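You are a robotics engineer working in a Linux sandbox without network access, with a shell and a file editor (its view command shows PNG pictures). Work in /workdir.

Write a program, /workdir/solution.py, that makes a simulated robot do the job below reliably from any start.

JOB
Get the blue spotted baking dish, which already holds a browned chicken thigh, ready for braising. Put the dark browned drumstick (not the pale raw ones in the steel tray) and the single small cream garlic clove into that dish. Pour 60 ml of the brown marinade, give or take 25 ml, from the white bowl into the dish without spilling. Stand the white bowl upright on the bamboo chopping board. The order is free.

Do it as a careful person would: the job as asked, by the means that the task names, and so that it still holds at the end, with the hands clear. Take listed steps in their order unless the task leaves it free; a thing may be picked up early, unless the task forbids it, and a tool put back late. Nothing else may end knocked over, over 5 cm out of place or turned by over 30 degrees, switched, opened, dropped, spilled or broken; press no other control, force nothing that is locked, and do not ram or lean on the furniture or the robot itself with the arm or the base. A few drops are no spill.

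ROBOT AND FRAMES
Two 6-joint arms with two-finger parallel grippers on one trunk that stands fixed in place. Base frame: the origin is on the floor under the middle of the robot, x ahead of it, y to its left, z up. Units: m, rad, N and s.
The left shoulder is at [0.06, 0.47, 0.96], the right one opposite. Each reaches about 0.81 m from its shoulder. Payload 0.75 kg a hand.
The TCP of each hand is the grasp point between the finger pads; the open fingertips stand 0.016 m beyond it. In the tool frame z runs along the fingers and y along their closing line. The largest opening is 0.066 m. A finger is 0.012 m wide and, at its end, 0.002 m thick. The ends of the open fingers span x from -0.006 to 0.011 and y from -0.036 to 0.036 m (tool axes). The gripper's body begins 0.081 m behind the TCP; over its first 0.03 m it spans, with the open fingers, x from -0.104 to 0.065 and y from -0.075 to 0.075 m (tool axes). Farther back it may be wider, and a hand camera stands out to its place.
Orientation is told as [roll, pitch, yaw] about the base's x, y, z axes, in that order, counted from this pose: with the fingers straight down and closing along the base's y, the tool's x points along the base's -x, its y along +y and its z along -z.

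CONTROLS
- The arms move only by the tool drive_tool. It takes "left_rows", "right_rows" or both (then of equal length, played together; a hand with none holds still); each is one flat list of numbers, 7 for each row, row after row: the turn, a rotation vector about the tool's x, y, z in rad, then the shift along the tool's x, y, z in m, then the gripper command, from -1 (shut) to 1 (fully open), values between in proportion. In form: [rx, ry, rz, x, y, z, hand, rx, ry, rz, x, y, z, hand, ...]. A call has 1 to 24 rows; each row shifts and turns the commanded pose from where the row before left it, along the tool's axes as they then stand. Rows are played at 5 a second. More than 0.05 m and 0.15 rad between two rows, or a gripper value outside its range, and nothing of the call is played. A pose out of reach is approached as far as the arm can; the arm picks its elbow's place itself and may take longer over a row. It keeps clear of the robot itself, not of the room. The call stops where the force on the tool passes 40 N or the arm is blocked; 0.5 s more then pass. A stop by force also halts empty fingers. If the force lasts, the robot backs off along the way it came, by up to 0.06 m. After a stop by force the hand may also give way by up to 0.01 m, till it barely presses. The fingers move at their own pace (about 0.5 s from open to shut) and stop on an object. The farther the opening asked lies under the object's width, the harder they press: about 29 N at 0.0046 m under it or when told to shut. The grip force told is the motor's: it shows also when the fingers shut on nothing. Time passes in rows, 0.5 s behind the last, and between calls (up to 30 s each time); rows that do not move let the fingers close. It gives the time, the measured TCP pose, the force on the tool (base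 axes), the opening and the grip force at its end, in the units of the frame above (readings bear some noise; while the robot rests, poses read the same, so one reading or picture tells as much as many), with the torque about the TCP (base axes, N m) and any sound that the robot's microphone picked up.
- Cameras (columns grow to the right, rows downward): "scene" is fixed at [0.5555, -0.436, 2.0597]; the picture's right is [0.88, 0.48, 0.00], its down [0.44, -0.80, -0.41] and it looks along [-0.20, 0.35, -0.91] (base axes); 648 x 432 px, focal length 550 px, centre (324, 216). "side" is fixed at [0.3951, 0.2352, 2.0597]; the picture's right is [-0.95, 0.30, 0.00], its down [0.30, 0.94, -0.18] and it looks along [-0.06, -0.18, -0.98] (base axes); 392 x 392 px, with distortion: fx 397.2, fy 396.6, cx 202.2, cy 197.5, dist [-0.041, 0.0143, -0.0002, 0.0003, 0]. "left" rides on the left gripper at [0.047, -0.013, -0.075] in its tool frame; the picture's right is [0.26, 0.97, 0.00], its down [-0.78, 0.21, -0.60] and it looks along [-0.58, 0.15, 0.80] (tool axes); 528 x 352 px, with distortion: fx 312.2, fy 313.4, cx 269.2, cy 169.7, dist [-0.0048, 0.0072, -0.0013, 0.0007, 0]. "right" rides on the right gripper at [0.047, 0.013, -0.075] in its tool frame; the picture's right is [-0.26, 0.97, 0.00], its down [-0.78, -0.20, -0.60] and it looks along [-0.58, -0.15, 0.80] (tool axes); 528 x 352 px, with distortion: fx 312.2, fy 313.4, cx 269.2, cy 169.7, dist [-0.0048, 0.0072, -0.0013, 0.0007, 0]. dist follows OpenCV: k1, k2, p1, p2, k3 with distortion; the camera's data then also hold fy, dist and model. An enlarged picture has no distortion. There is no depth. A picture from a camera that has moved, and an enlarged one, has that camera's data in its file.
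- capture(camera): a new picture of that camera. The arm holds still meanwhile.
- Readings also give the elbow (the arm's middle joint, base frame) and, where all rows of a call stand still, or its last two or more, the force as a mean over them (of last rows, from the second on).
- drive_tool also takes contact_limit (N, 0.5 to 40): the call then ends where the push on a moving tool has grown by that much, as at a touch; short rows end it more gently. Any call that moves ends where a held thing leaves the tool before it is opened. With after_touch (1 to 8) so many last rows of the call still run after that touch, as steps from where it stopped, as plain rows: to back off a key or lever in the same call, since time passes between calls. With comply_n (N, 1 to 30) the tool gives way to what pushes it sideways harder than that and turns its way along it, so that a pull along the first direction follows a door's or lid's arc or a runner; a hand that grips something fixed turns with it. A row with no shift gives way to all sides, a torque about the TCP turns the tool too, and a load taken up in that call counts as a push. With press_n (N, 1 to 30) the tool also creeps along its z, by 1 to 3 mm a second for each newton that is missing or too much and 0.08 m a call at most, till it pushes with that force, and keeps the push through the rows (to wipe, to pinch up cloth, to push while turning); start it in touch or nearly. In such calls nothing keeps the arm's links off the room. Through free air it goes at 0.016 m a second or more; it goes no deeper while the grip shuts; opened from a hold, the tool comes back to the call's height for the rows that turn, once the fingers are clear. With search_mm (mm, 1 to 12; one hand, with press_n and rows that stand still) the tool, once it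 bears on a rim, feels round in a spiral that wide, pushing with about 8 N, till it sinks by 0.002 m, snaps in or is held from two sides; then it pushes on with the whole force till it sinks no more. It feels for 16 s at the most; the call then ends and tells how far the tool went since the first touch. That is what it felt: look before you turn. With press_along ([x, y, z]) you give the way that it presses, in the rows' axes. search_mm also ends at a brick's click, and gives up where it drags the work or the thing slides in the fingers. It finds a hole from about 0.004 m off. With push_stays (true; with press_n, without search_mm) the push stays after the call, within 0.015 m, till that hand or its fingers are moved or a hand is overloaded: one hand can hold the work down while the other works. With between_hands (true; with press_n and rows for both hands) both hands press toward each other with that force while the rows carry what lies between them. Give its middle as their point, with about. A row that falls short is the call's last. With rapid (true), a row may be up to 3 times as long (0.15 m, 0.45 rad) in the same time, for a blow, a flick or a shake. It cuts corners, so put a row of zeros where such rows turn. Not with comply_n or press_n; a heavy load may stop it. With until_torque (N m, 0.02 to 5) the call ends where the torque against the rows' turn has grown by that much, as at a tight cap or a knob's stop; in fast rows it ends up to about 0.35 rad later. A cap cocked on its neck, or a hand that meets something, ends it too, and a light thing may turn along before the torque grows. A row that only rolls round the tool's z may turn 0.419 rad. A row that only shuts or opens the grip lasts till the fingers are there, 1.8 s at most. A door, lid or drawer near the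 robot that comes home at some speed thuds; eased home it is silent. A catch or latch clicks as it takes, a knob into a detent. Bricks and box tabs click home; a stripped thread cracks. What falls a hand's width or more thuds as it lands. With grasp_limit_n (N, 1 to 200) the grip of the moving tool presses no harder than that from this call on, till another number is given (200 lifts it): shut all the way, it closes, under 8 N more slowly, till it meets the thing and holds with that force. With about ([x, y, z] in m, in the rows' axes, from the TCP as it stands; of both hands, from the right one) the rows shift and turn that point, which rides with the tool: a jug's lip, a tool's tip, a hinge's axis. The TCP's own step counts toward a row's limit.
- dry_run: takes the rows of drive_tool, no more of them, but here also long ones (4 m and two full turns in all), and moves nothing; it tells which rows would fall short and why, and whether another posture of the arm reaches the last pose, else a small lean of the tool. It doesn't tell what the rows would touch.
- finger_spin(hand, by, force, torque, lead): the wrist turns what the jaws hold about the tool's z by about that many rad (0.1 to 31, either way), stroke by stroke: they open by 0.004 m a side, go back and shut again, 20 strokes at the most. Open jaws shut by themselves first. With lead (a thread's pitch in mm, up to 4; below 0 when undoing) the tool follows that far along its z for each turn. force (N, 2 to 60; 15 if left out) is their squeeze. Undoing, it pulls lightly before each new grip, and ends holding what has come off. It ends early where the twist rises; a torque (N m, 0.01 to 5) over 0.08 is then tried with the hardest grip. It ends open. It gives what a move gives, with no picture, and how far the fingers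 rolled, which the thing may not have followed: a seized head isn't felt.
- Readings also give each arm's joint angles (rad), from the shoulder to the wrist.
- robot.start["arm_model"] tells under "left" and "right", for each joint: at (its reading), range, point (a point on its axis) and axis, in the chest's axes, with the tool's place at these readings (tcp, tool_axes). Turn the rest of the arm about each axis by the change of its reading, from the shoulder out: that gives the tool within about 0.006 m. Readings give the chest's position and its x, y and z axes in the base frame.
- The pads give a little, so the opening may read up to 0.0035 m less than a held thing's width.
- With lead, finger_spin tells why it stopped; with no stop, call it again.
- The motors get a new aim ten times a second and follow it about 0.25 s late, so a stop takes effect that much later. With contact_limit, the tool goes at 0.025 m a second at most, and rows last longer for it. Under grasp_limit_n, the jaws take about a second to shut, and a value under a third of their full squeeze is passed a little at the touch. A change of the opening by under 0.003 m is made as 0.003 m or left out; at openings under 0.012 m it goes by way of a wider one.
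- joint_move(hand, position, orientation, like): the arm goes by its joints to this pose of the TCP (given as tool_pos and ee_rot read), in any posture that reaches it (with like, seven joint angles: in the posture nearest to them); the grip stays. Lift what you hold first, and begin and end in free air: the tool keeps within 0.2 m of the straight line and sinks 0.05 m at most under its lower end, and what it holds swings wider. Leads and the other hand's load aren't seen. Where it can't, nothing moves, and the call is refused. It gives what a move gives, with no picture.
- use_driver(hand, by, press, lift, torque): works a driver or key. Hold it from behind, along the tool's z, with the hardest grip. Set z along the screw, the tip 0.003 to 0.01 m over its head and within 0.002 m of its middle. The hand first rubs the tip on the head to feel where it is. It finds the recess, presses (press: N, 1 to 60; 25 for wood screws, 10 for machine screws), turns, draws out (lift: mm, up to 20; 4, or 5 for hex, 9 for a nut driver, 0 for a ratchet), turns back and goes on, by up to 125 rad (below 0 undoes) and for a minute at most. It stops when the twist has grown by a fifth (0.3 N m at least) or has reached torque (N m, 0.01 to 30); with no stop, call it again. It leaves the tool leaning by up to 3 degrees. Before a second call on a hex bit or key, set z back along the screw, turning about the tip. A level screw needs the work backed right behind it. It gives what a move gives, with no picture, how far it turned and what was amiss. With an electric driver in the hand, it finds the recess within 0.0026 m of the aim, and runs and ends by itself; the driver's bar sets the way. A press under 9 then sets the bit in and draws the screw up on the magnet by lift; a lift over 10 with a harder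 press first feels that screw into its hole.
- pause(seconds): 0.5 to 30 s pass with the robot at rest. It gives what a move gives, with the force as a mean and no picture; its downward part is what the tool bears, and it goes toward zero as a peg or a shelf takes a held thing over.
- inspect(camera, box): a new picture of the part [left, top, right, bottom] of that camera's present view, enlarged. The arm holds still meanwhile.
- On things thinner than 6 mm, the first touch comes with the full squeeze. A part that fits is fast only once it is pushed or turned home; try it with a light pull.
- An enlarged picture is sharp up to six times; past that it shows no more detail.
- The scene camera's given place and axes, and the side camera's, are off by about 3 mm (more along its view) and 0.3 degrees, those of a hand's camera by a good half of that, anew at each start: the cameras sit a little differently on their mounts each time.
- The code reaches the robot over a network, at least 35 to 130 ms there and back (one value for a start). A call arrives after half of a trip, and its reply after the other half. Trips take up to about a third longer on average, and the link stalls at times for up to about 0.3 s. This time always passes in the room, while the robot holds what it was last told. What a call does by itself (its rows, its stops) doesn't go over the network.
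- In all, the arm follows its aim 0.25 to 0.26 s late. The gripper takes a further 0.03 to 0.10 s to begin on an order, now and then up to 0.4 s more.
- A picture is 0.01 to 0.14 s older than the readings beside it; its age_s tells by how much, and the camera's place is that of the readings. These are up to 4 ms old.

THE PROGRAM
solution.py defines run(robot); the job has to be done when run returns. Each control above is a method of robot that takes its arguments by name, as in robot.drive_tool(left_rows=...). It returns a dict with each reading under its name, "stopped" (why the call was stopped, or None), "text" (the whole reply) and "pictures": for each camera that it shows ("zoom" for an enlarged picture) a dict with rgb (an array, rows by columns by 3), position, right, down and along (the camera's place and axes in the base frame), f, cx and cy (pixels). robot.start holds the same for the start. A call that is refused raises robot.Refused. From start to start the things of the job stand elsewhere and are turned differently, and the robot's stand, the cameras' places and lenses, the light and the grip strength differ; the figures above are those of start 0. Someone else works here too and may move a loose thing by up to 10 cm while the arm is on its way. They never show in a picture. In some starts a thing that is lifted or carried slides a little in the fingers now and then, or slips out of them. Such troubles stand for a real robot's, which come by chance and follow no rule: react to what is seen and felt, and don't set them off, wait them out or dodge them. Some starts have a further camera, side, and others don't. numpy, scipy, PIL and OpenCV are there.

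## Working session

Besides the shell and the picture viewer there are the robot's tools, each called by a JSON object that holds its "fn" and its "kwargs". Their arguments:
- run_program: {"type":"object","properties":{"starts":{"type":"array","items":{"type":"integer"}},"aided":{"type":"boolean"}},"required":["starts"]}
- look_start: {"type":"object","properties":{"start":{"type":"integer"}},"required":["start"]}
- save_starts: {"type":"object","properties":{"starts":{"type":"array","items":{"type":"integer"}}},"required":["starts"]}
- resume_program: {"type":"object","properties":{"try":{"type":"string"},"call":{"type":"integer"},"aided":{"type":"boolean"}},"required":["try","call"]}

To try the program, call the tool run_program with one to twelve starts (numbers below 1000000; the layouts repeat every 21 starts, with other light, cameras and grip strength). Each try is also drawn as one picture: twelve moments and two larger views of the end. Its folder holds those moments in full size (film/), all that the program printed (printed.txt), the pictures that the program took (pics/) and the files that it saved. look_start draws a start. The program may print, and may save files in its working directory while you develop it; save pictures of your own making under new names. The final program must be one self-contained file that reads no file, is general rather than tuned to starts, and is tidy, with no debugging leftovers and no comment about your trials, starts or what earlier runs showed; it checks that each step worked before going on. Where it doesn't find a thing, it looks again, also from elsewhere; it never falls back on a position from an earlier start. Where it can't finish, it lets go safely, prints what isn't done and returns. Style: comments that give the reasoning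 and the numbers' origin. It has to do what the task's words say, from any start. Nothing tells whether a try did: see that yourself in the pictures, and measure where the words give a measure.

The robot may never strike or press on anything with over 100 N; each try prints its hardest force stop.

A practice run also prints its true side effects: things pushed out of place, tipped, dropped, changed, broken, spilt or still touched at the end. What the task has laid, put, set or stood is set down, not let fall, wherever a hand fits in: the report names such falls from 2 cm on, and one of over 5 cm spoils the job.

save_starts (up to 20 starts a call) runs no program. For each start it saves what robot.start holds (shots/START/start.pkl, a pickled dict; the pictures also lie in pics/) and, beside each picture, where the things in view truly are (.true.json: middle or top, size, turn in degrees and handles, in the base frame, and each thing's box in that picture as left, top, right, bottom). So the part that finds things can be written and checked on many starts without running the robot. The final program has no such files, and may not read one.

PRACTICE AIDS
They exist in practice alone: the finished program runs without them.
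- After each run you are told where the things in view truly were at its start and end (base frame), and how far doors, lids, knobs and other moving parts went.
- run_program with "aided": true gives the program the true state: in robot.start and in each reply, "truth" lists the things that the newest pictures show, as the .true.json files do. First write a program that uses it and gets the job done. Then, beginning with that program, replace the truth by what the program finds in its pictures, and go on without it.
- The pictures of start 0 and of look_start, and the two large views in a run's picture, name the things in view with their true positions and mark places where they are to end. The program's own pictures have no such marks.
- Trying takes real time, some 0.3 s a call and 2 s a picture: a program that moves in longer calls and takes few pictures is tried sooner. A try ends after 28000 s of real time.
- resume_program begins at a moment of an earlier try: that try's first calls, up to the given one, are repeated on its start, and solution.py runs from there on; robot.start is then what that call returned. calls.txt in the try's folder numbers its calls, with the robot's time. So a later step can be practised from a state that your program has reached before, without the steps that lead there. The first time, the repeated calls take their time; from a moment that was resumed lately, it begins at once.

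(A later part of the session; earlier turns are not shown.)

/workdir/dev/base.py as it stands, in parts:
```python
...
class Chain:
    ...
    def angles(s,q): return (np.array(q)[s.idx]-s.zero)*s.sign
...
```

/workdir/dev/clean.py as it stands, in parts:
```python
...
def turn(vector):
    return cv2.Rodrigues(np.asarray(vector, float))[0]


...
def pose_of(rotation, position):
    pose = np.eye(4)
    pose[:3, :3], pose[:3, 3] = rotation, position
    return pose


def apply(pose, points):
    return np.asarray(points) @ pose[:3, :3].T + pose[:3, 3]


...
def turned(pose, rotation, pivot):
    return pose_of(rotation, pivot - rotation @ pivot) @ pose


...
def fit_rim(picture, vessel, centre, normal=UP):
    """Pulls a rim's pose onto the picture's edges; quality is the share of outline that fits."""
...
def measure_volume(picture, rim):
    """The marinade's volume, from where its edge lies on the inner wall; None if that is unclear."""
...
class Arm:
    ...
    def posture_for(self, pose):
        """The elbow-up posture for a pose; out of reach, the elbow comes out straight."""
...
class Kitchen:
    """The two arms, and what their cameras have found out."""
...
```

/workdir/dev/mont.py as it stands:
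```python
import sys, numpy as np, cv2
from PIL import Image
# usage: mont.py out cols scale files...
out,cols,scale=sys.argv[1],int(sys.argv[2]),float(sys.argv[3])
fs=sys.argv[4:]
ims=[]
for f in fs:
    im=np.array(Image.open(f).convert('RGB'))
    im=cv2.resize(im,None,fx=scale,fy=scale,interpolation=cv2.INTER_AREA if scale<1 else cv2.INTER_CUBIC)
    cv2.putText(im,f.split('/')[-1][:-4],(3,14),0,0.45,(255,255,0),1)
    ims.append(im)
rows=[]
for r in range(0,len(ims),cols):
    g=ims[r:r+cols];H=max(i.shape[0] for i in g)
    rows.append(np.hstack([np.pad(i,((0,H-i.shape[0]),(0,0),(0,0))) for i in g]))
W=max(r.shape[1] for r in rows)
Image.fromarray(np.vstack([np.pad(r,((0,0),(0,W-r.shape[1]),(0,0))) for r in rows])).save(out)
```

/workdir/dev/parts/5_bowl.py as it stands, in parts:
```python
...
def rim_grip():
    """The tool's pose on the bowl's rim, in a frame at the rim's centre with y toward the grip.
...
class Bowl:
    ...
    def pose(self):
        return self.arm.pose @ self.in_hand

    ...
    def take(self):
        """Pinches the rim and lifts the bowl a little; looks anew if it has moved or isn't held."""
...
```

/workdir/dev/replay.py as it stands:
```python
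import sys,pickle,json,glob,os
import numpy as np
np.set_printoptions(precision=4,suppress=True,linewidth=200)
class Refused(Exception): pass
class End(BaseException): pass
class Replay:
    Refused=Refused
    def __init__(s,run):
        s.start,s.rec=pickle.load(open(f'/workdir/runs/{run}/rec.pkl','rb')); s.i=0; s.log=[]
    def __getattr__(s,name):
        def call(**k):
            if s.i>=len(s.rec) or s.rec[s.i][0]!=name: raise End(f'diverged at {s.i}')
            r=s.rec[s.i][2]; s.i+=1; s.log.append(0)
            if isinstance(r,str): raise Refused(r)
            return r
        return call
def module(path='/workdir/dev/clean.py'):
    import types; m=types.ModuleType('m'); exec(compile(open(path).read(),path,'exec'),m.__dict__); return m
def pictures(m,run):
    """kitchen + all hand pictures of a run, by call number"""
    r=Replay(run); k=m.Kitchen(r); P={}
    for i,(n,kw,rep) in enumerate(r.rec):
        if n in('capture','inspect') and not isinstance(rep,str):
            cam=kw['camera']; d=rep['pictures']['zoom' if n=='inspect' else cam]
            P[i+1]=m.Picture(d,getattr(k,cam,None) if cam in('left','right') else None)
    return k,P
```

{"fn": "run_program", "kwargs": {"starts": [0,4]}}

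```text
start 0: the program ran to its end; ended at 126 s after 105 calls; force stops 0; side effects: dish was pushed out of place; marinade bowl is still touched; picture: runs/010_start0/film.png
truly, at the start (base frame, m): browned chicken drumstick middle [0.58, -0.191, 0.94], turned -90.0 degrees; spotted baking dish middle [0.45, 0.0, 0.939], turned -105.0 degrees; garlic clove middle [0.42, -0.2, 0.924], turned -90.0 degrees; marinade bowl middle [0.407, 0.343, 0.934], turned 171.0 degrees; chopping board top [0.51, -0.03, 0.918], turned -90.0 degrees; kitchen scale tare button middle [0.384, -0.695, 0.919], slid to -0.0 (shut 0.0, open 0.002); browned chicken thigh middle [0.434, 0.039, 0.946], turned -90.0 degrees; mug middle [0.42, -0.83, 0.947], turned -60.0 degrees; kitchen scale middle [0.47, -0.64, 0.909], turned -90.0 degrees; rice cup middle [0.4, -0.46, 0.926], turned -90.0 degrees; bamboo chopping board middle [0.515, -0.032, 0.914], turned -92.0 degrees; mug middle [0.43, -0.96, 0.947], turned -150.0 degrees
truly, at the end (base frame, m): browned chicken drumstick middle [0.431, -0.158, 0.947], turned -130.0 degrees; spotted baking dish middle [0.436, -0.117, 0.939], turned -124.0 degrees; garlic clove middle [0.368, -0.099, 0.931], turned -104.0 degrees; marinade bowl middle [0.458, 0.015, 1.023], turned -154.0 degrees; chopping board top [0.51, -0.03, 0.918], turned -90.0 degrees; browned chicken thigh middle [0.435, -0.074, 0.946], turned -110.0 degrees; bamboo chopping board middle [0.515, -0.031, 0.914], turned -91.0 degrees; tin lid middle [0.762, 0.098, 0.966], turned -90.0 degrees; hibiscus tea box middle [0.755, 0.033, 0.942], turned -92.0 degrees; top drawer middle [0.555, 0.227, 0.78], slid to 0.0 (shut 0.0, open 0.475); peppermint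 tea box middle [0.751, -0.024, 0.964], turned -92.0 degrees; black tea tin middle [0.762, 0.098, 0.937], turned -90.0 degrees; marinated chicken thigh middle [0.659, 0.319, 0.919]; bamboo tea caddy middle [0.812, 0.063, 0.938], turned -92.0 degrees; herb jar middle [0.822, 0.054, 0.957], turned -90.0 degrees; ginger tea box middle [0.815, -0.026, 0.964], turned -92.0 degrees
truly, parts that move: kitchen scale tare button slides from 0 (shut) to 2 (open) mm: -0 at the start, -0 to -0 on the way, -0 at the end; oven temperature dial turns from 0 (shut) to 260 (open) degrees: 0 at the start, 0 to 0 on the way, 0 at the end; hob four zone key slides from 0 (shut) to 2 (open) mm: -0 at the start, -0 to -0 on the way, -0 at the end; hob three zone key slides from 0 (shut) to 2 (open) mm: -0 at the start, -0 to -0 on the way, -0 at the end; top drawer slides from 0 (shut) to 475 (open) mm: 0 at the start, 0 to 0 on the way, 0 at the end; crockery cupboard door turns from 0 (shut) to 94 (open) degrees: 0 at the start, 0 to 0 on the way, 0 at the end; second drawer slides from 0 (shut) to 475 (open) mm: 0 at the start, 0 to 0 on the way, 0 at the end; hob two zone key slides from 0 (shut) to 2 (open) mm: -0 at the start, -0 to -0 on the way, -0 at the end
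CRASH

start 4: the program ran to its end; ended at 43 s after 40 calls; force stops 0; side effects: none; picture: runs/010_start4/film.png
truly, at the start (base frame, m): browned chicken drumstick middle [0.58, -0.291, 0.94], turned -90.0 degrees; spotted baking dish middle [0.45, -0.1, 0.939], turned -105.0 degrees; garlic clove middle [0.42, -0.3, 0.924], turned -90.0 degrees; marinade bowl middle [0.492, 0.265, 0.934], turned 73.0 degrees; chopping board top [0.51, -0.13, 0.918], turned -90.0 degrees; browned chicken thigh middle [0.434, -0.061, 0.946], turned -90.0 degrees; oven temperature dial middle [0.293, 0.452, 0.806], turned to 0.0 degrees (shut 0.0, open 260.0); bamboo chopping board middle [0.515, -0.132, 0.914], turned -92.0 degrees; rice cup middle [0.4, -0.56, 0.926], turned -90.0 degrees; hob four zone key middle [0.629, 0.49, 0.906], slid to -0.0 (shut 0.0, open 0.002); hob three zone key middle [0.629, 0.53, 0.906], slid to -0.0 (shut 0.0, open 0.002); hob two zone key middle [0.629, 0.57, 0.906], slid to -0.0 (shut 0.0, open 0.002)
truly, at the end (base frame, m): browned chicken drumstick middle [0.623, -0.253, 0.94], turned -81.0 degrees; spotted baking dish middle [0.45, -0.1, 0.939], turned -105.0 degrees; garlic clove middle [0.42, -0.3, 0.924], turned -90.0 degrees; marinade bowl middle [0.492, 0.265, 0.934], turned 73.0 degrees; chopping board top [0.51, -0.13, 0.918], turned -90.0 degrees; peppermint tea box middle [0.751, -0.124, 0.964], turned -92.0 degrees; glass measuring jug middle [0.78, -0.313, 0.961], turned 67.0 degrees; bamboo chopping board middle [0.515, -0.132, 0.914], turned -92.0 degrees; ginger tea box middle [0.815, -0.126, 0.964], turned -92.0 degrees; hibiscus tea box middle [0.755, -0.067, 0.942], turned -92.0 degrees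; browned chicken thigh middle [0.434, -0.061, 0.946], turned -90.0 degrees; tin lid middle [0.762, -0.002, 0.966], turned -90.0 degrees; herb jar middle [0.822, -0.046, 0.957], turned -90.0 degrees; cocoa box middle [0.877, -0.101, 0.967], turned -92.0 degrees; black tea tin middle [0.762, -0.002, 0.937], turned -90.0 degrees; bamboo tea caddy middle [0.812, -0.037, 0.938], turned -92.0 degrees
truly, parts that move: oven temperature dial turns from 0 (shut) to 260 (open) degrees: 0 at the start, 0 to 0 on the way, 0 at the end; hob four zone key slides from 0 (shut) to 2 (open) mm: -0 at the start, -0 to -0 on the way, -0 at the end; hob three zone key slides from 0 (shut) to 2 (open) mm: -0 at the start, -0 to -0 on the way, -0 at the end; hob two zone key slides from 0 (shut) to 2 (open) mm: -0 at the start, -0 to -0 on the way, -0 at the end; hob one zone key slides from 0 (shut) to 2 (open) mm: -0 at the start, -0 to -0 on the way, -0 at the end
CRASH
```

```bash
cd /workdir; cat runs/010_start0/log.txt | sed 's/raw.*fit/fit/' | cut -c1-200; cat runs/010_start4/log.txt | sed 's/raw.*fit/fit/'| cut -c1-260
```

```text
   #4 sight right dish q0.99 fit [0.4514 0.0068 0.9594] [0.  0.2] off [ 0.   0.2  0.1  1.7 -1.1  0.9]
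   #7 sight right dish q1.00 fit [0.4525 0.004  0.9586] [0.1 0.2] off [ 0.   0.   0.1  0.5 -1.4  2.2]
   #10 sight right dish q1.00 fit [ 0.4546 -0.0002  0.9587] [-0.   0.2] off [ 0.  -0.2  0.2  0.7 -1.2  2.2]
board [ 0.066  -0.026  -0.0407] 1.55 [ 0.4546 -0.0002  0.9587]
   #17 sight right dish q0.89 fit [0.4529 0.0046 0.9599] [-0.   0.3] off [-0.  -0.2  0.4  0.8 -1.5  2.1]
   #19 sight left dish q0.95 fit [0.4553 0.002  0.9598] [ 0.2 -0.4] off [ 0.1  0.2  0.2  0.  -0.7  0.6]
drumstick [ 0.6012 -0.1867  0.94  ] [-0.8275 -0.5615  0.    ] take [ 0.4584  0.7755  1.0351  0.1041  0.778  -0.1913] put [ 0.028  -0.044  -0.0128] [ 0.8724  0.7692  1.0153 -0.3228  0.875   0.6232]
close [0.0065 0.0037 0.    ]
at [0.0016 0.     0.0009]
width 0.0446
   #36 sight left dish q0.69 fit [0.456  0.0023 0.9594] [ 0.1 -0.1] off [ 0.1  0.2  0.2  0.1 -0.8  0.8]
dish moved [ 0.0007 -0.0002  0.    ] width 0.0446
put [ 0.4832 -0.0416  0.947 ] [-0.0001 -0.0001 -0.001 ] 0.0446
   #43 sight right dish q0.99 fit [0.4556 0.0021 0.96  ] [-0.   0.1] off [-0.3 -0.2  0.4  0.7 -1.5  2.2]
   #45 sight right dish q0.99 fit [0.4562 0.0017 0.9597] [-0.  0.] off [-0.3 -0.2  0.4  0.7 -1.6  2.2]
   #47 sight left dish q0.88 fit [0.4555 0.0026 0.9588] [-0.   0.1] off [ 0.1  0.2  0.2  0.1 -0.7  0.7]
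garlic clove [ 0.4262 -0.2007  0.9245] [0.0043 1.     0.    ] take [0.4743 0.4616 1.5205 0.4435 1.0037 1.8376] put [-0.072  -0.012  -0.0191] [0.852  0.7548 1.017  0.3399 1.0968 2.2125]
close [-0.0004  0.0052 -0.    ]
at [ 0.0014 -0.0006  0.0008]
width 0.0118
   #63 sight left dish q0.78 fit [0.4557 0.0027 0.9592] [0. 0.] off [ 0.1  0.2  0.2  0.1 -0.7  0.7]
dish moved [-0.0001  0.0006  0.    ] width 0.0118
put [ 0.3838 -0.0099  0.9406] [0.0004 0.0023 0.002 ] 0.0118
   #70 sight right dish q0.97 fit [0.4563 0.0032 0.9594] [-0.   0.3] off [-0.3 -0.1  0.5  0.8 -1.6  2.2]
   #74 sight left bowl q0.98 fit [0.4115 0.3454 0.9662] [1.5 2.5] off [-0.2  0.1  0.2  0.4 -1.2  0. ]
   #76 sight left bowl q0.71 fit [0.4082 0.3452 0.966 ] [-0.5 -0.1] off [ 0.1  0.1  0.1  0.2 -0.4  0.6]
   #78 sight left bowl q0.81 fit [0.4109 0.343  0.9703] [ 0.5 -0.1] off [ 0.   0.   0.2  0.1 -0.7  0.4]
   #82 sight right bowl q0.95 fit [0.4114 0.3439 0.9676] [0.5 0.1] off [-0.2 -0.1  0.4  0.9 -1.5  2. ]
bowl offset [ 0.0005  0.0009 -0.0004]
   #85 sight right bowl q0.90 fit [0.4115 0.3443 0.9677] [0.4 0.1] off [-0.2 -0.1  0.3  0.9 -1.4  1.9]
bowl offset [ 0.0006  0.0013 -0.0003]
pinch 0.0143
   bowl [0.4091 0.3516 0.9704] [1.5 3.7] 0.74 off [-0.0005  0.0092  0.0035] 3.9 w 0.0143 V 148.59112807418572
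   bowl [0.4076 0.3446 0.9842] [ 1.1 -0.3] 0.77 off [0.0001 0.0005 0.0003] 1.2 w 0.0139 V 165.08382847693323
pour plan 0.7 -2.0 0.27299999999999996
   #93 sight right dish q0.86 fit [0.4562 0.     0.9585] [-0.2  0.2] off [-0.1 -0.   0.2  0.7 -1.5  2.2]
   bowl [ 0.4737 -0.0061  1.0605] [ -2.  -10.6] 0.5 off [ 0.0057 -0.0252  0.0015] 11.4 w 0.013 V 104.98099102495615
   bowl [0.4813 0.0289 1.0259] [-12.8  -1.3] 0.85 off [ 0.0119  0.0096 -0.0248] 14.1 w 0.0121 V 159.31526635116288
   bowl [0.4526 0.0083 1.0525] [1.3 0.5] 0.82 off [-0.0018 -0.0005  0.0015] 0.4 w 0.0121 V 133.92603542522042
   bowl [0.4622 0.0142 1.058 ] [-0.4 -0.8] 0.77 off [-0.      0.     -0.0004] 0.1 w 0.0121 V 162.29901827535537
   #105 sight right dish q0.45 fit [ 0.4406 -0.1163  0.9589] [-1.1 -0.1] off [-0.1 -0.   0.2  0.9 -1.5  2.1]
pour plan 0.7 -2.27 -0.15807028331682582
Traceback (most recent call last):
  File "solution.py", line 1420, in run
    try: _run(spy)
         ~~~~^^^^^
  File "solution.py", line 1388, in run
    bowl.pour()
    ~~~~~~~~~^^
  File "solution.py", line 1298, in pour
    tilted = self.go_over_dish()
  File "solution.py", line 1252, in go_over_dish
    tilted, way = self.plan_pour(dish, 1.1)
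                  ~~~~~~~~~~~~~~^^^^^^^^^^^
  File "solution.py", line 1243, in plan_pour
    raise Trouble("the dish is out of reach for pouring")
<run_path>.Trouble: the dish is out of reach for pouring
calls 105 time 125.8 cpu 3.39045953
   #4 sight right dish q0.93 fit [ 0.4551 -0.1079  0.9599] [0.1 0. ] off [-0.   0.4  0.2 -2.6 -0.5 -1.7]
   #7 sight right dish q1.00 fit [ 0.4562 -0.1087  0.9598] [0.2 0. ] off [-0.   0.4  0.3 -2.8 -0.9 -1.6]
   #10 sight right dish q0.89 fit [ 0.4589 -0.1126  0.959 ] [0.1 0.3] off [ 0.   0.3  0.5 -2.7 -0.8 -1.7]
board [ 0.064 -0.028 -0.041] 1.53 [ 0.4589 -0.1126  0.959 ]
   #17 sight right dish q0.90 fit [ 0.4565 -0.1064  0.9595] [0.2 0.5] off [-0.   0.3  0.5 -2.5 -1.1 -1.9]
   #19 sight left dish q0.53 fit [ 0.4404 -0.0889  0.9574] [-0.4  0.9] off [-0.1 -0.2 -0.5 -2.6 -2.5 -2.1]
drumstick [ 0.5914 -0.275   0.94  ] [-0.8075 -0.5898  0.    ] take [ 0.3055  0.7021  1.115   0.1632  0.9306 -0.3968] put [ 0.044  -0.024  -0.0127] [ 0.7084  0.6419  1.1838 -0.0404  0.8975  0.096 ]
close [ 0.0004 -0.001   0.    ]
at [-0.      0.0012  0.0005]
width 0.0183
   #36 sight left dish q0.92 fit [ 0.4586 -0.1074  0.9563] [ 0.5 -0.4] off [-0.3  0.1 -0.2 -2.9 -3.3  0.7]
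Traceback (most recent call last):
  File "solution.py", line 1420, in run
    try: _run(spy)
         ~~~~^^^^^
  File "solution.py", line 1384, in run
    put_in_dish(kitchen, DRUMSTICK)
    ~~~~~~~~~~~^^^^^^^^^^^^^^^^^^^^
  File "solution.py", line 1037, in put_in_dish
    take, put = plan_transfer(arm, food, piece, kitchen.support(last),
                ~~~~~~~~~~~~~^^^^^^^^^^^^^^^^^^^^^^^^^^^^^^^^^^^^^^^^^
  File "solution.py", line 956, in plan_transfer
    raise Trouble(f"the {food.name} is out of reach")
<run_path>.Trouble: the drumstick is out of reach
calls 40 time 43.0 cpu 1.874760217
```

View /workdir/runs/010_start0/film.png

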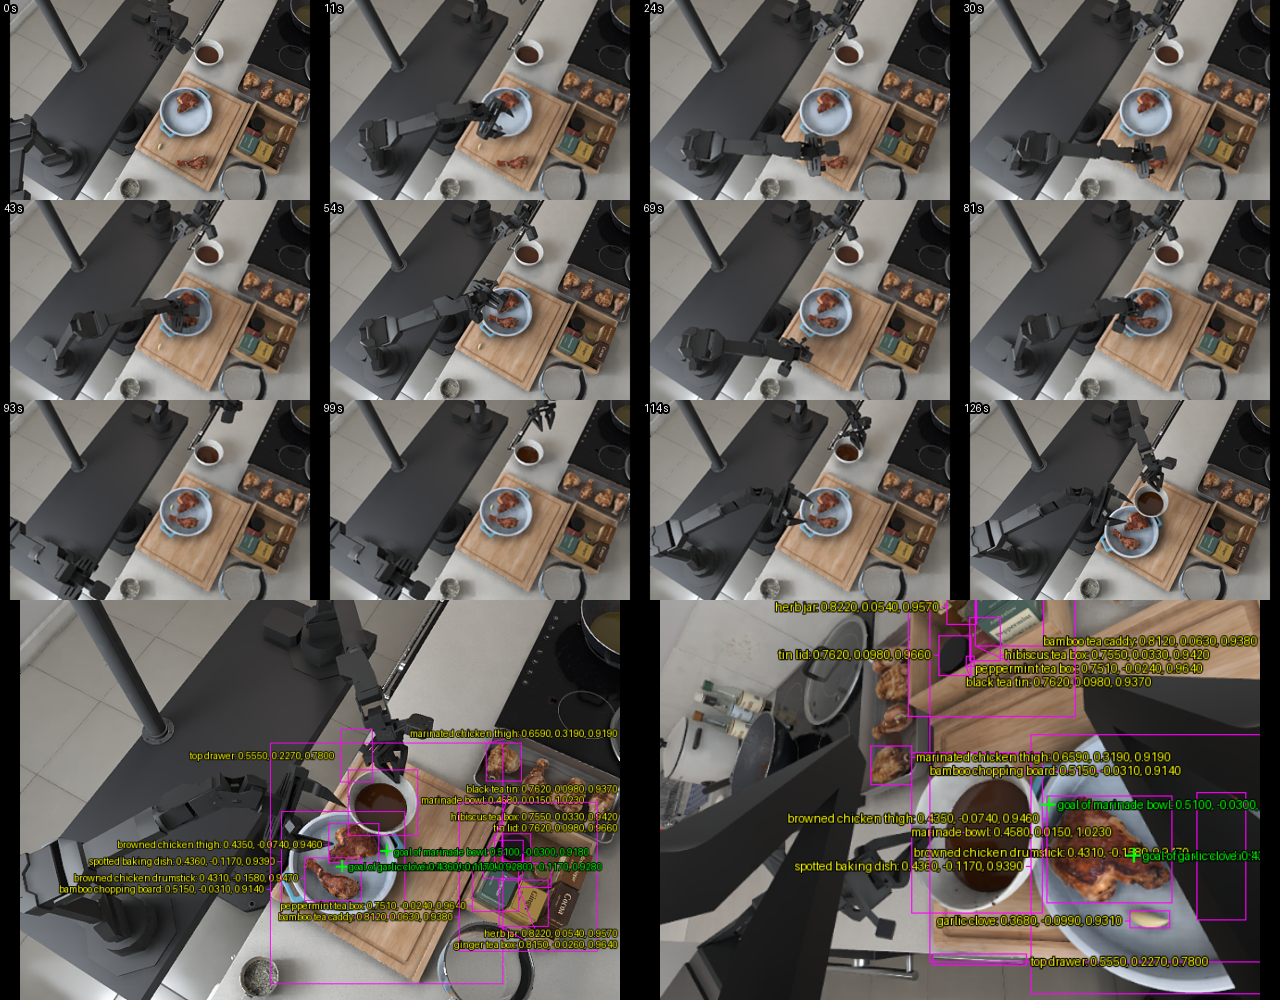

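```bash
cd /workdir/dev; cat > trace.py <<'E'
from replay import *
m=module(); run,side,a,b=sys.argv[1],sys.argv[2],int(sys.argv[3]),int(sys.argv[4])
r=Replay(run); k=m.Kitchen(r); A=getattr(k,side); cmd=A.pose.copy()
for i,(n,kw,rep) in enumerate(r.rec):
    if isinstance(rep,str): continue
    mine=False
    if n=='joint_move' and kw['hand']==side:
        cmd=m.pose_of(m.Rotation.from_euler('xyz',kw['orientation']).as_matrix()@m.FINGERS_DOWN,kw['position']); mine=True; nr=0
    if n=='drive_tool' and side+'_rows' in kw:
        rows=np.reshape(kw[side+'_rows'],(-1,7)); nr=len(rows); mine=True
        for row in rows: cmd=cmd@m.pose_of(m.turn(row[:3]),row[3:6])
    if mine and a<=i+1<=b:
        A.take(rep); c=A.posture_for(cmd)
        print(i+1,n[:5],nr,rep['time'],'p',A.pose[:3,3],'c',A.angles.round(2),'lag',(A.angles-c).round(3),'w',A.width,rep[side+'_finger_force'],'F',rep[side+'_contact_force'],rep['stopped'] or '')
E
python3 trace.py 010_start0 left 79 105; python3 trace.py 010_start4 right 22 36; cd ..; ls runs/010_start0/pics | grep png | tail -12 | tr '\n' ' '; ls runs/010_start4/pics | grep png | tr '\n' ' '
```

```text
79 joint 0 97.4 p [0.4372 0.4174 1.0893] c [ 0.22 -0.11  1.89 -0.97  0.94  1.08] lag [-0.006  0.028 -0.005  0.018  0.006 -0.011] w 0.066 0.0 F [13.6, 2.7, 4.7] 
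80 drive 3 98.7 p [0.4372 0.4176 1.0896] c [ 0.22 -0.11  1.89 -0.97  0.94  1.09] lag [-0.004  0.026 -0.002  0.011  0.004 -0.007] w 0.0499 0.1 F [11.9, 3.2, 3.0] 
83 drive 5 102.8 p [0.4392 0.4185 0.9956] c [ 0.22  0.02  2.12 -1.28  0.78  1.53] lag [ 0.001  0.    -0.01   0.02   0.011 -0.019] w 0.0499 0.0 F [1.1, 0.6, 7.1] 
84 drive 2 103.8 p [0.4387 0.4177 0.9921] c [ 0.22  0.02  2.13 -1.3   0.76  1.55] lag [ 0.003  0.001 -0.003  0.004  0.003 -0.001] w 0.0499 0.0 F [-0.9, 2.3, 4.8] 
86 drive 8 106.2 p [0.4503 0.3984 0.9538] c [ 0.14  0.14  2.15 -1.48  0.68  1.74] lag [ 0.001 -0.001 -0.001  0.008  0.002 -0.007] w 0.0499 0.1 F [1.5, 3.2, 6.6] 
87 drive 3 107.8 p [0.4501 0.3981 0.9534] c [ 0.14  0.14  2.15 -1.48  0.68  1.74] lag [ 0.001  0.    -0.001  0.008  0.003 -0.005] w 0.0143 28.9 F [-3.1, -1.5, 5.0] 
89 drive 7 109.9 p [0.4492 0.3913 0.9716] c [ 0.09  0.07  2.12 -1.33  0.61  1.6 ] lag [0.002 0.039 0.02  0.002 0.001 0.026] w 0.0139 29.1 F [1.3, 2.3, -15.0] 
91 drive 2 111.0 p [0.449  0.393  0.9716] c [ 0.09  0.07  2.14 -1.37  0.61  1.67] lag [-0.001  0.038 -0.     0.017  0.002  0.011] w 0.0139 29.2 F [16.1, 0.5, -6.5] 
94 drive 8 116.4 p [0.4473 0.3932 1.0479] c [ 0.1  -0.06  1.98 -1.02  0.75  1.22] lag [0.    0.038 0.016 0.012 0.001 0.022] w 0.0139 28.4 F [2.9, -1.3, -15.2] 
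95 drive 22 121.4 p [0.4857 0.0815 1.0449] c [-0.92  0.51  1.28  0.85  0.74 -1.33] lag [0.015 0.004 0.011 0.002 0.009 0.015] w 0.013 28.9 F [-10.0, 21.0, -2.5] 
98 drive 4 123.1 p [0.4799 0.1029 1.02  ] c [-0.86  0.43  1.48  0.87  0.52 -1.52] lag [ 0.01   0.054 -0.008 -0.015  0.024  0.024] w 0.0121 28.8 F [14.9, -14.2, -2.7] 
100 drive 5 124.8 p [0.4526 0.0822 1.0433] c [-0.86  0.44  1.28  0.33  0.76 -1.08] lag [-0.001  0.01   0.025  0.003  0.001  0.006] w 0.0121 29.1 F [-11.8, 13.9, -11.1] 
102 drive 2 125.8 p [0.4622 0.0883 1.0509] c [-0.85  0.44  1.26  0.36  0.77 -1.07] lag [-0.002  0.015  0.02  -0.006  0.006  0.011] w 0.0121 28.8 F [-12.8, 14.1, -9.4] 
23 joint 0 20.3 p [ 0.5408 -0.326   1.0856] c [ 0.21  0.46  0.99  0.2   1.35 -0.35] lag [-0.003  0.04   0.012  0.003 -0.003  0.005] w 0.0659 0.0 F [4.2, 0.2, -4.7] 
24 drive 4 21.7 p [ 0.5398 -0.3246  1.0052] c [ 0.22  0.44  1.3   0.23  1.03 -0.41] lag [-0.002  0.036 -0.003 -0.003  0.012 -0.002] w 0.0659 0.0 F [17.0, 4.9, 2.5] 
25 drive 2 22.6 p [ 0.5406 -0.3263  1.0044] c [ 0.22  0.44  1.3   0.22  1.02 -0.41] lag [ 0.     0.041  0.     0.002  0.009 -0.002] w 0.0659 0.0 F [12.9, 2.2, -0.6] 
26 drive 2 23.6 p [ 0.539  -0.3268  1.0071] c [ 0.22  0.43  1.3   0.22  1.03 -0.4 ] lag [ 0.002  0.038  0.013 -0.001 -0.002  0.001] w 0.0659 0.1 F [2.4, 1.9, -7.2] 
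28 drive 5 25.2 p [ 0.5803 -0.3029  0.9882] c [ 0.25  0.6   1.12  0.2   1.04 -0.36] lag [-0.004  0.005  0.013 -0.002 -0.    -0.002] w 0.0659 0.0 F [-17.5, -4.9, -3.9] 
29 drive 2 26.2 p [ 0.5799 -0.3006  0.9883] c [ 0.25  0.6   1.11  0.2   1.04 -0.36] lag [-0.001  0.005  0.011 -0.006  0.004  0.002] w 0.0659 0.1 F [-11.7, -3.4, -1.0] 
30 drive 8 28.3 p [ 0.5969 -0.2899  0.9449] c [ 0.27  0.7   1.11  0.2   0.95 -0.36] lag [-0.001  0.004  0.015 -0.007  0.005  0.   ] w 0.0659 0.1 F [-11.9, -3.6, 1.5] 
31 drive 3 30.1 p [ 0.5983 -0.2878  0.9448] c [ 0.27  0.7   1.1   0.21  0.94 -0.37] lag [ 0.001  0.007  0.011 -0.003 -0.002 -0.003] w 0.0183 33.5 F [-10.0, -2.4, 0.1] 
32 drive 3 31.4 p [ 0.5982 -0.2874  0.9447] c [ 0.27  0.7   1.1   0.21  0.94 -0.37] lag [ 0.     0.008  0.01   0.001 -0.    -0.004] w 0.0302 0.1 F [-1.7, 0.2, 3.1] 
33 drive 6 33.2 p [ 0.579  -0.3003  0.9921] c [ 0.25  0.59  1.12  0.21  1.04 -0.36] lag [ 0.003  0.042  0.001 -0.003 -0.003  0.002] w 0.0302 0.0 F [18.4, 6.1, -0.2] 
34 drive 6 34.9 p [ 0.5572 -0.3056  1.1061] c [ 0.25  0.52  0.84  0.19  1.38 -0.3 ] lag [-0.003  0.041  0.016  0.005 -0.003 -0.002] w 0.0302 0.1 F [0.9, 1.0, -8.3] 
35 drive 3 36.3 p [ 0.5575 -0.3058  1.1078] c [ 0.25  0.52  0.84  0.19  1.38 -0.3 ] lag [-0.003  0.039  0.013  0.004 -0.003 -0.002] w 0.0659 0.1 F [7.2, 1.4, -3.2] 
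097_zoom.png 100_zoom.png 104_zoom.png 106_zoom.png 110_zoom.png 114_zoom.png 115_right.png 117_zoom.png 119_zoom.png 121_zoom.png 122_zoom.png 123_right.png 000_left.png 000_right.png 000_scene.png 000_side.png 002_side.png 004_zoom.png 005_right.png 007_zoom.png 008_right.png 011_zoom.png 012_right.png 014_right.png 017_right.png 019_zoom.png 021_zoom.png 022_side.png 024_right.png 030_right.png 041_zoom.png 044_right.png 046_right.png 
```

```bash
cd /workdir; P=runs/010_start0/pics; Q=runs/010_start4/pics; python3 dev/mont.py dev/m1.png 5 0.85 $P/100_zoom.png $P/104_zoom.png $P/106_zoom.png $P/114_zoom.png $P/117_zoom.png $Q/021_zoom.png $Q/024_right.png $Q/030_right.png $Q/044_right.png
```

```text
(no output)
```

View /workdir/dev/m1.png

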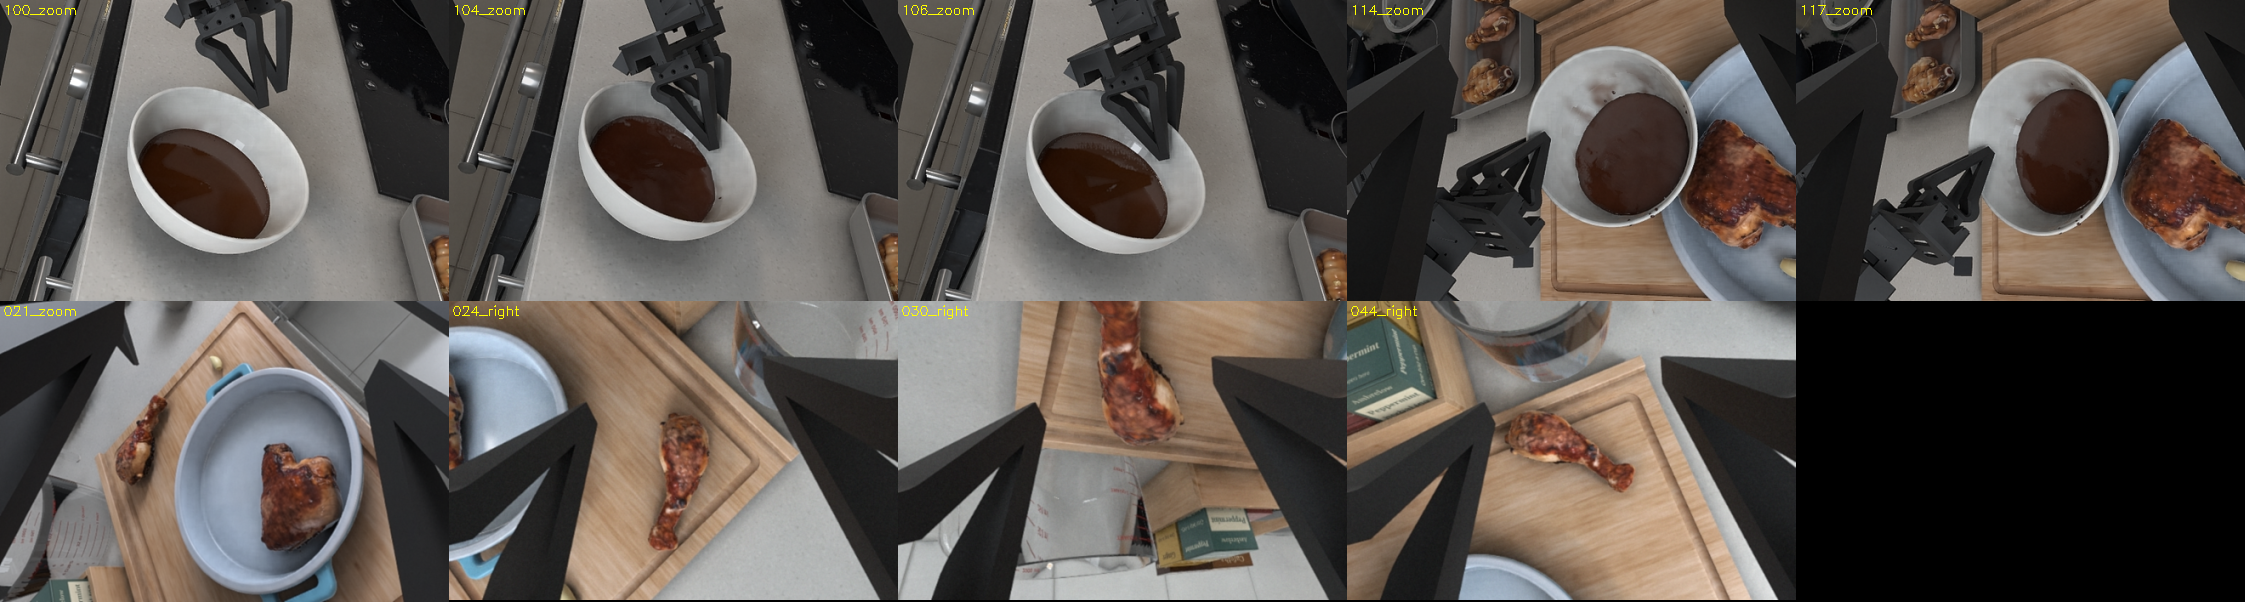

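```bash
cd /workdir/dev; cat > t10.py <<'E'
from replay import *
m=module(); run='010_start0'; k,P=pictures(m,run); r=Replay(run)
k.right.offsets=np.radians([-.1,0,.2,.7,-1.5,2.2]); k.left.offsets=np.radians([0,0,.2,.1,-.7,.4]); G=m.rim_grip()
for i,(n,kw,rep) in enumerate(r.rec):
    if not isinstance(rep,str) and 'left_width' in rep: k.left.take(rep)
    if i+1 in P and i+1>=85 and P[i+1].arm is k.right:
        nom=k.left.pose@np.linalg.inv(G); best=None
        for tx in np.arange(-.5,.51,.25):
            for ty in np.arange(-.5,.51,.25):
                T=m.turned(nom,m.turn([tx,ty,0]),k.left.pose[:3,3]); rim=m.fit_rim(P[i+1],m.BOWL,T[:3,3],T[:3,2])
                if best is None or rim.quality>best.quality: best=rim
        c=m.apply(np.linalg.inv(nom),best.centre); nn=nom[:3,:3].T@best.normal
        tcp=G[:3,3]-c
        print(i+1,'q%.2f'%best.quality,best.centre,np.degrees(np.arcsin(best.normal[:2])).round(1),'| in nominal frame',c,np.degrees(np.arcsin(nn[:2])).round(1),'tcp depth %.4f r %.4f'%(-tcp@nn,np.linalg.norm(tcp-.0035*nn)),k.left.width,m.measure_volume(P[i+1],best))
E
python3 t10.py; cd ..; python3 - <<'E'
from PIL import Image
a=Image.open('runs/010_start0/pics/106_zoom.png').crop((170,0,400,220)).resize((805,770),Image.BICUBIC)
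b=Image.open('runs/010_start0/pics/114_zoom.png').crop((50,120,280,340)).resize((805,770),Image.BICUBIC)
c=Image.new('RGB',(1610,770)); c.paste(a,(0,0)); c.paste(b,(805,0)); c.point(lambda v:int(255*(v/255)**.6)).save('dev/m1.png')
E
```

```text
85 q0.27 [0.4249 0.3705 1.0254] [19.6 15.3] | in nominal frame [0.0176 0.0211 0.0198] [ 9.  23.8] tcp depth 0.0143 r 0.0629 0.0499 None
88 q0.76 [0.4088 0.3518 0.9693] [1.5 3.9] | in nominal frame [-0.0058  0.0076  0.0024] [-1.  4.] tcp depth 0.0138 r 0.0667 0.0143 148.81519832101105
90 q0.78 [0.4074 0.3449 0.9831] [ 1.1 -0.1] | in nominal frame [-0.0059  0.0081  0.0025] [-1.   5.2] tcp depth 0.0126 r 0.0662 0.0139 165.08753806663142
93 q0.77 [0.4054 0.3287 0.9999] [ 7.  29.7] | in nominal frame [ 0.0034 -0.0054  0.0229] [-10.6  34.8] tcp depth -0.0121 r 0.0844 0.0139 None
96 q0.91 [0.4849 0.0078 1.0298] [-14.7 -16.2] | in nominal frame [ 0.0143 -0.002  -0.0243] [-13.6 -13.9] tcp depth 0.0067 r 0.0738 0.013 148.3499033331958
97 q0.89 [0.4851 0.0073 1.0308] [-13.5 -16.3] | in nominal frame [ 0.0145 -0.0024 -0.0233] [-12.3 -13.8] tcp depth 0.0078 r 0.0742 0.013 143.0449212923514
99 q0.87 [0.4812 0.029  1.0254] [-12.9  -1.3] | in nominal frame [ 0.0161 -0.0014 -0.0161] [-15.8  -8.5] tcp depth 0.0069 r 0.0730 0.0121 159.1670912038597
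101 q0.82 [0.4524 0.0083 1.0521] [1.3 0.6] | in nominal frame [ 0.0141 -0.0024 -0.0151] [-15.7  -8. ] tcp depth 0.0080 r 0.0737 0.0121 133.81703129246443
103 q0.78 [0.4621 0.0143 1.0576] [-0.5 -0.8] | in nominal frame [ 0.0142 -0.0022 -0.0155] [-15.8  -8.2] tcp depth 0.0076 r 0.0735 0.0121 162.1002914163116
104 q0.80 [0.4622 0.0143 1.0578] [-0.3 -0.8] | in nominal frame [ 0.0143 -0.0022 -0.0153] [-15.7  -8.2] tcp depth 0.0079 r 0.0736 0.0121 160.80028608124633
105 q0.86 [0.4623 0.0139 1.059 ] [-0.3 -0.7] | in nominal frame [ 0.0141 -0.0027 -0.0142] [-15.6  -8. ] tcp depth 0.0089 r 0.0741 0.0121 162.1572280853848
```

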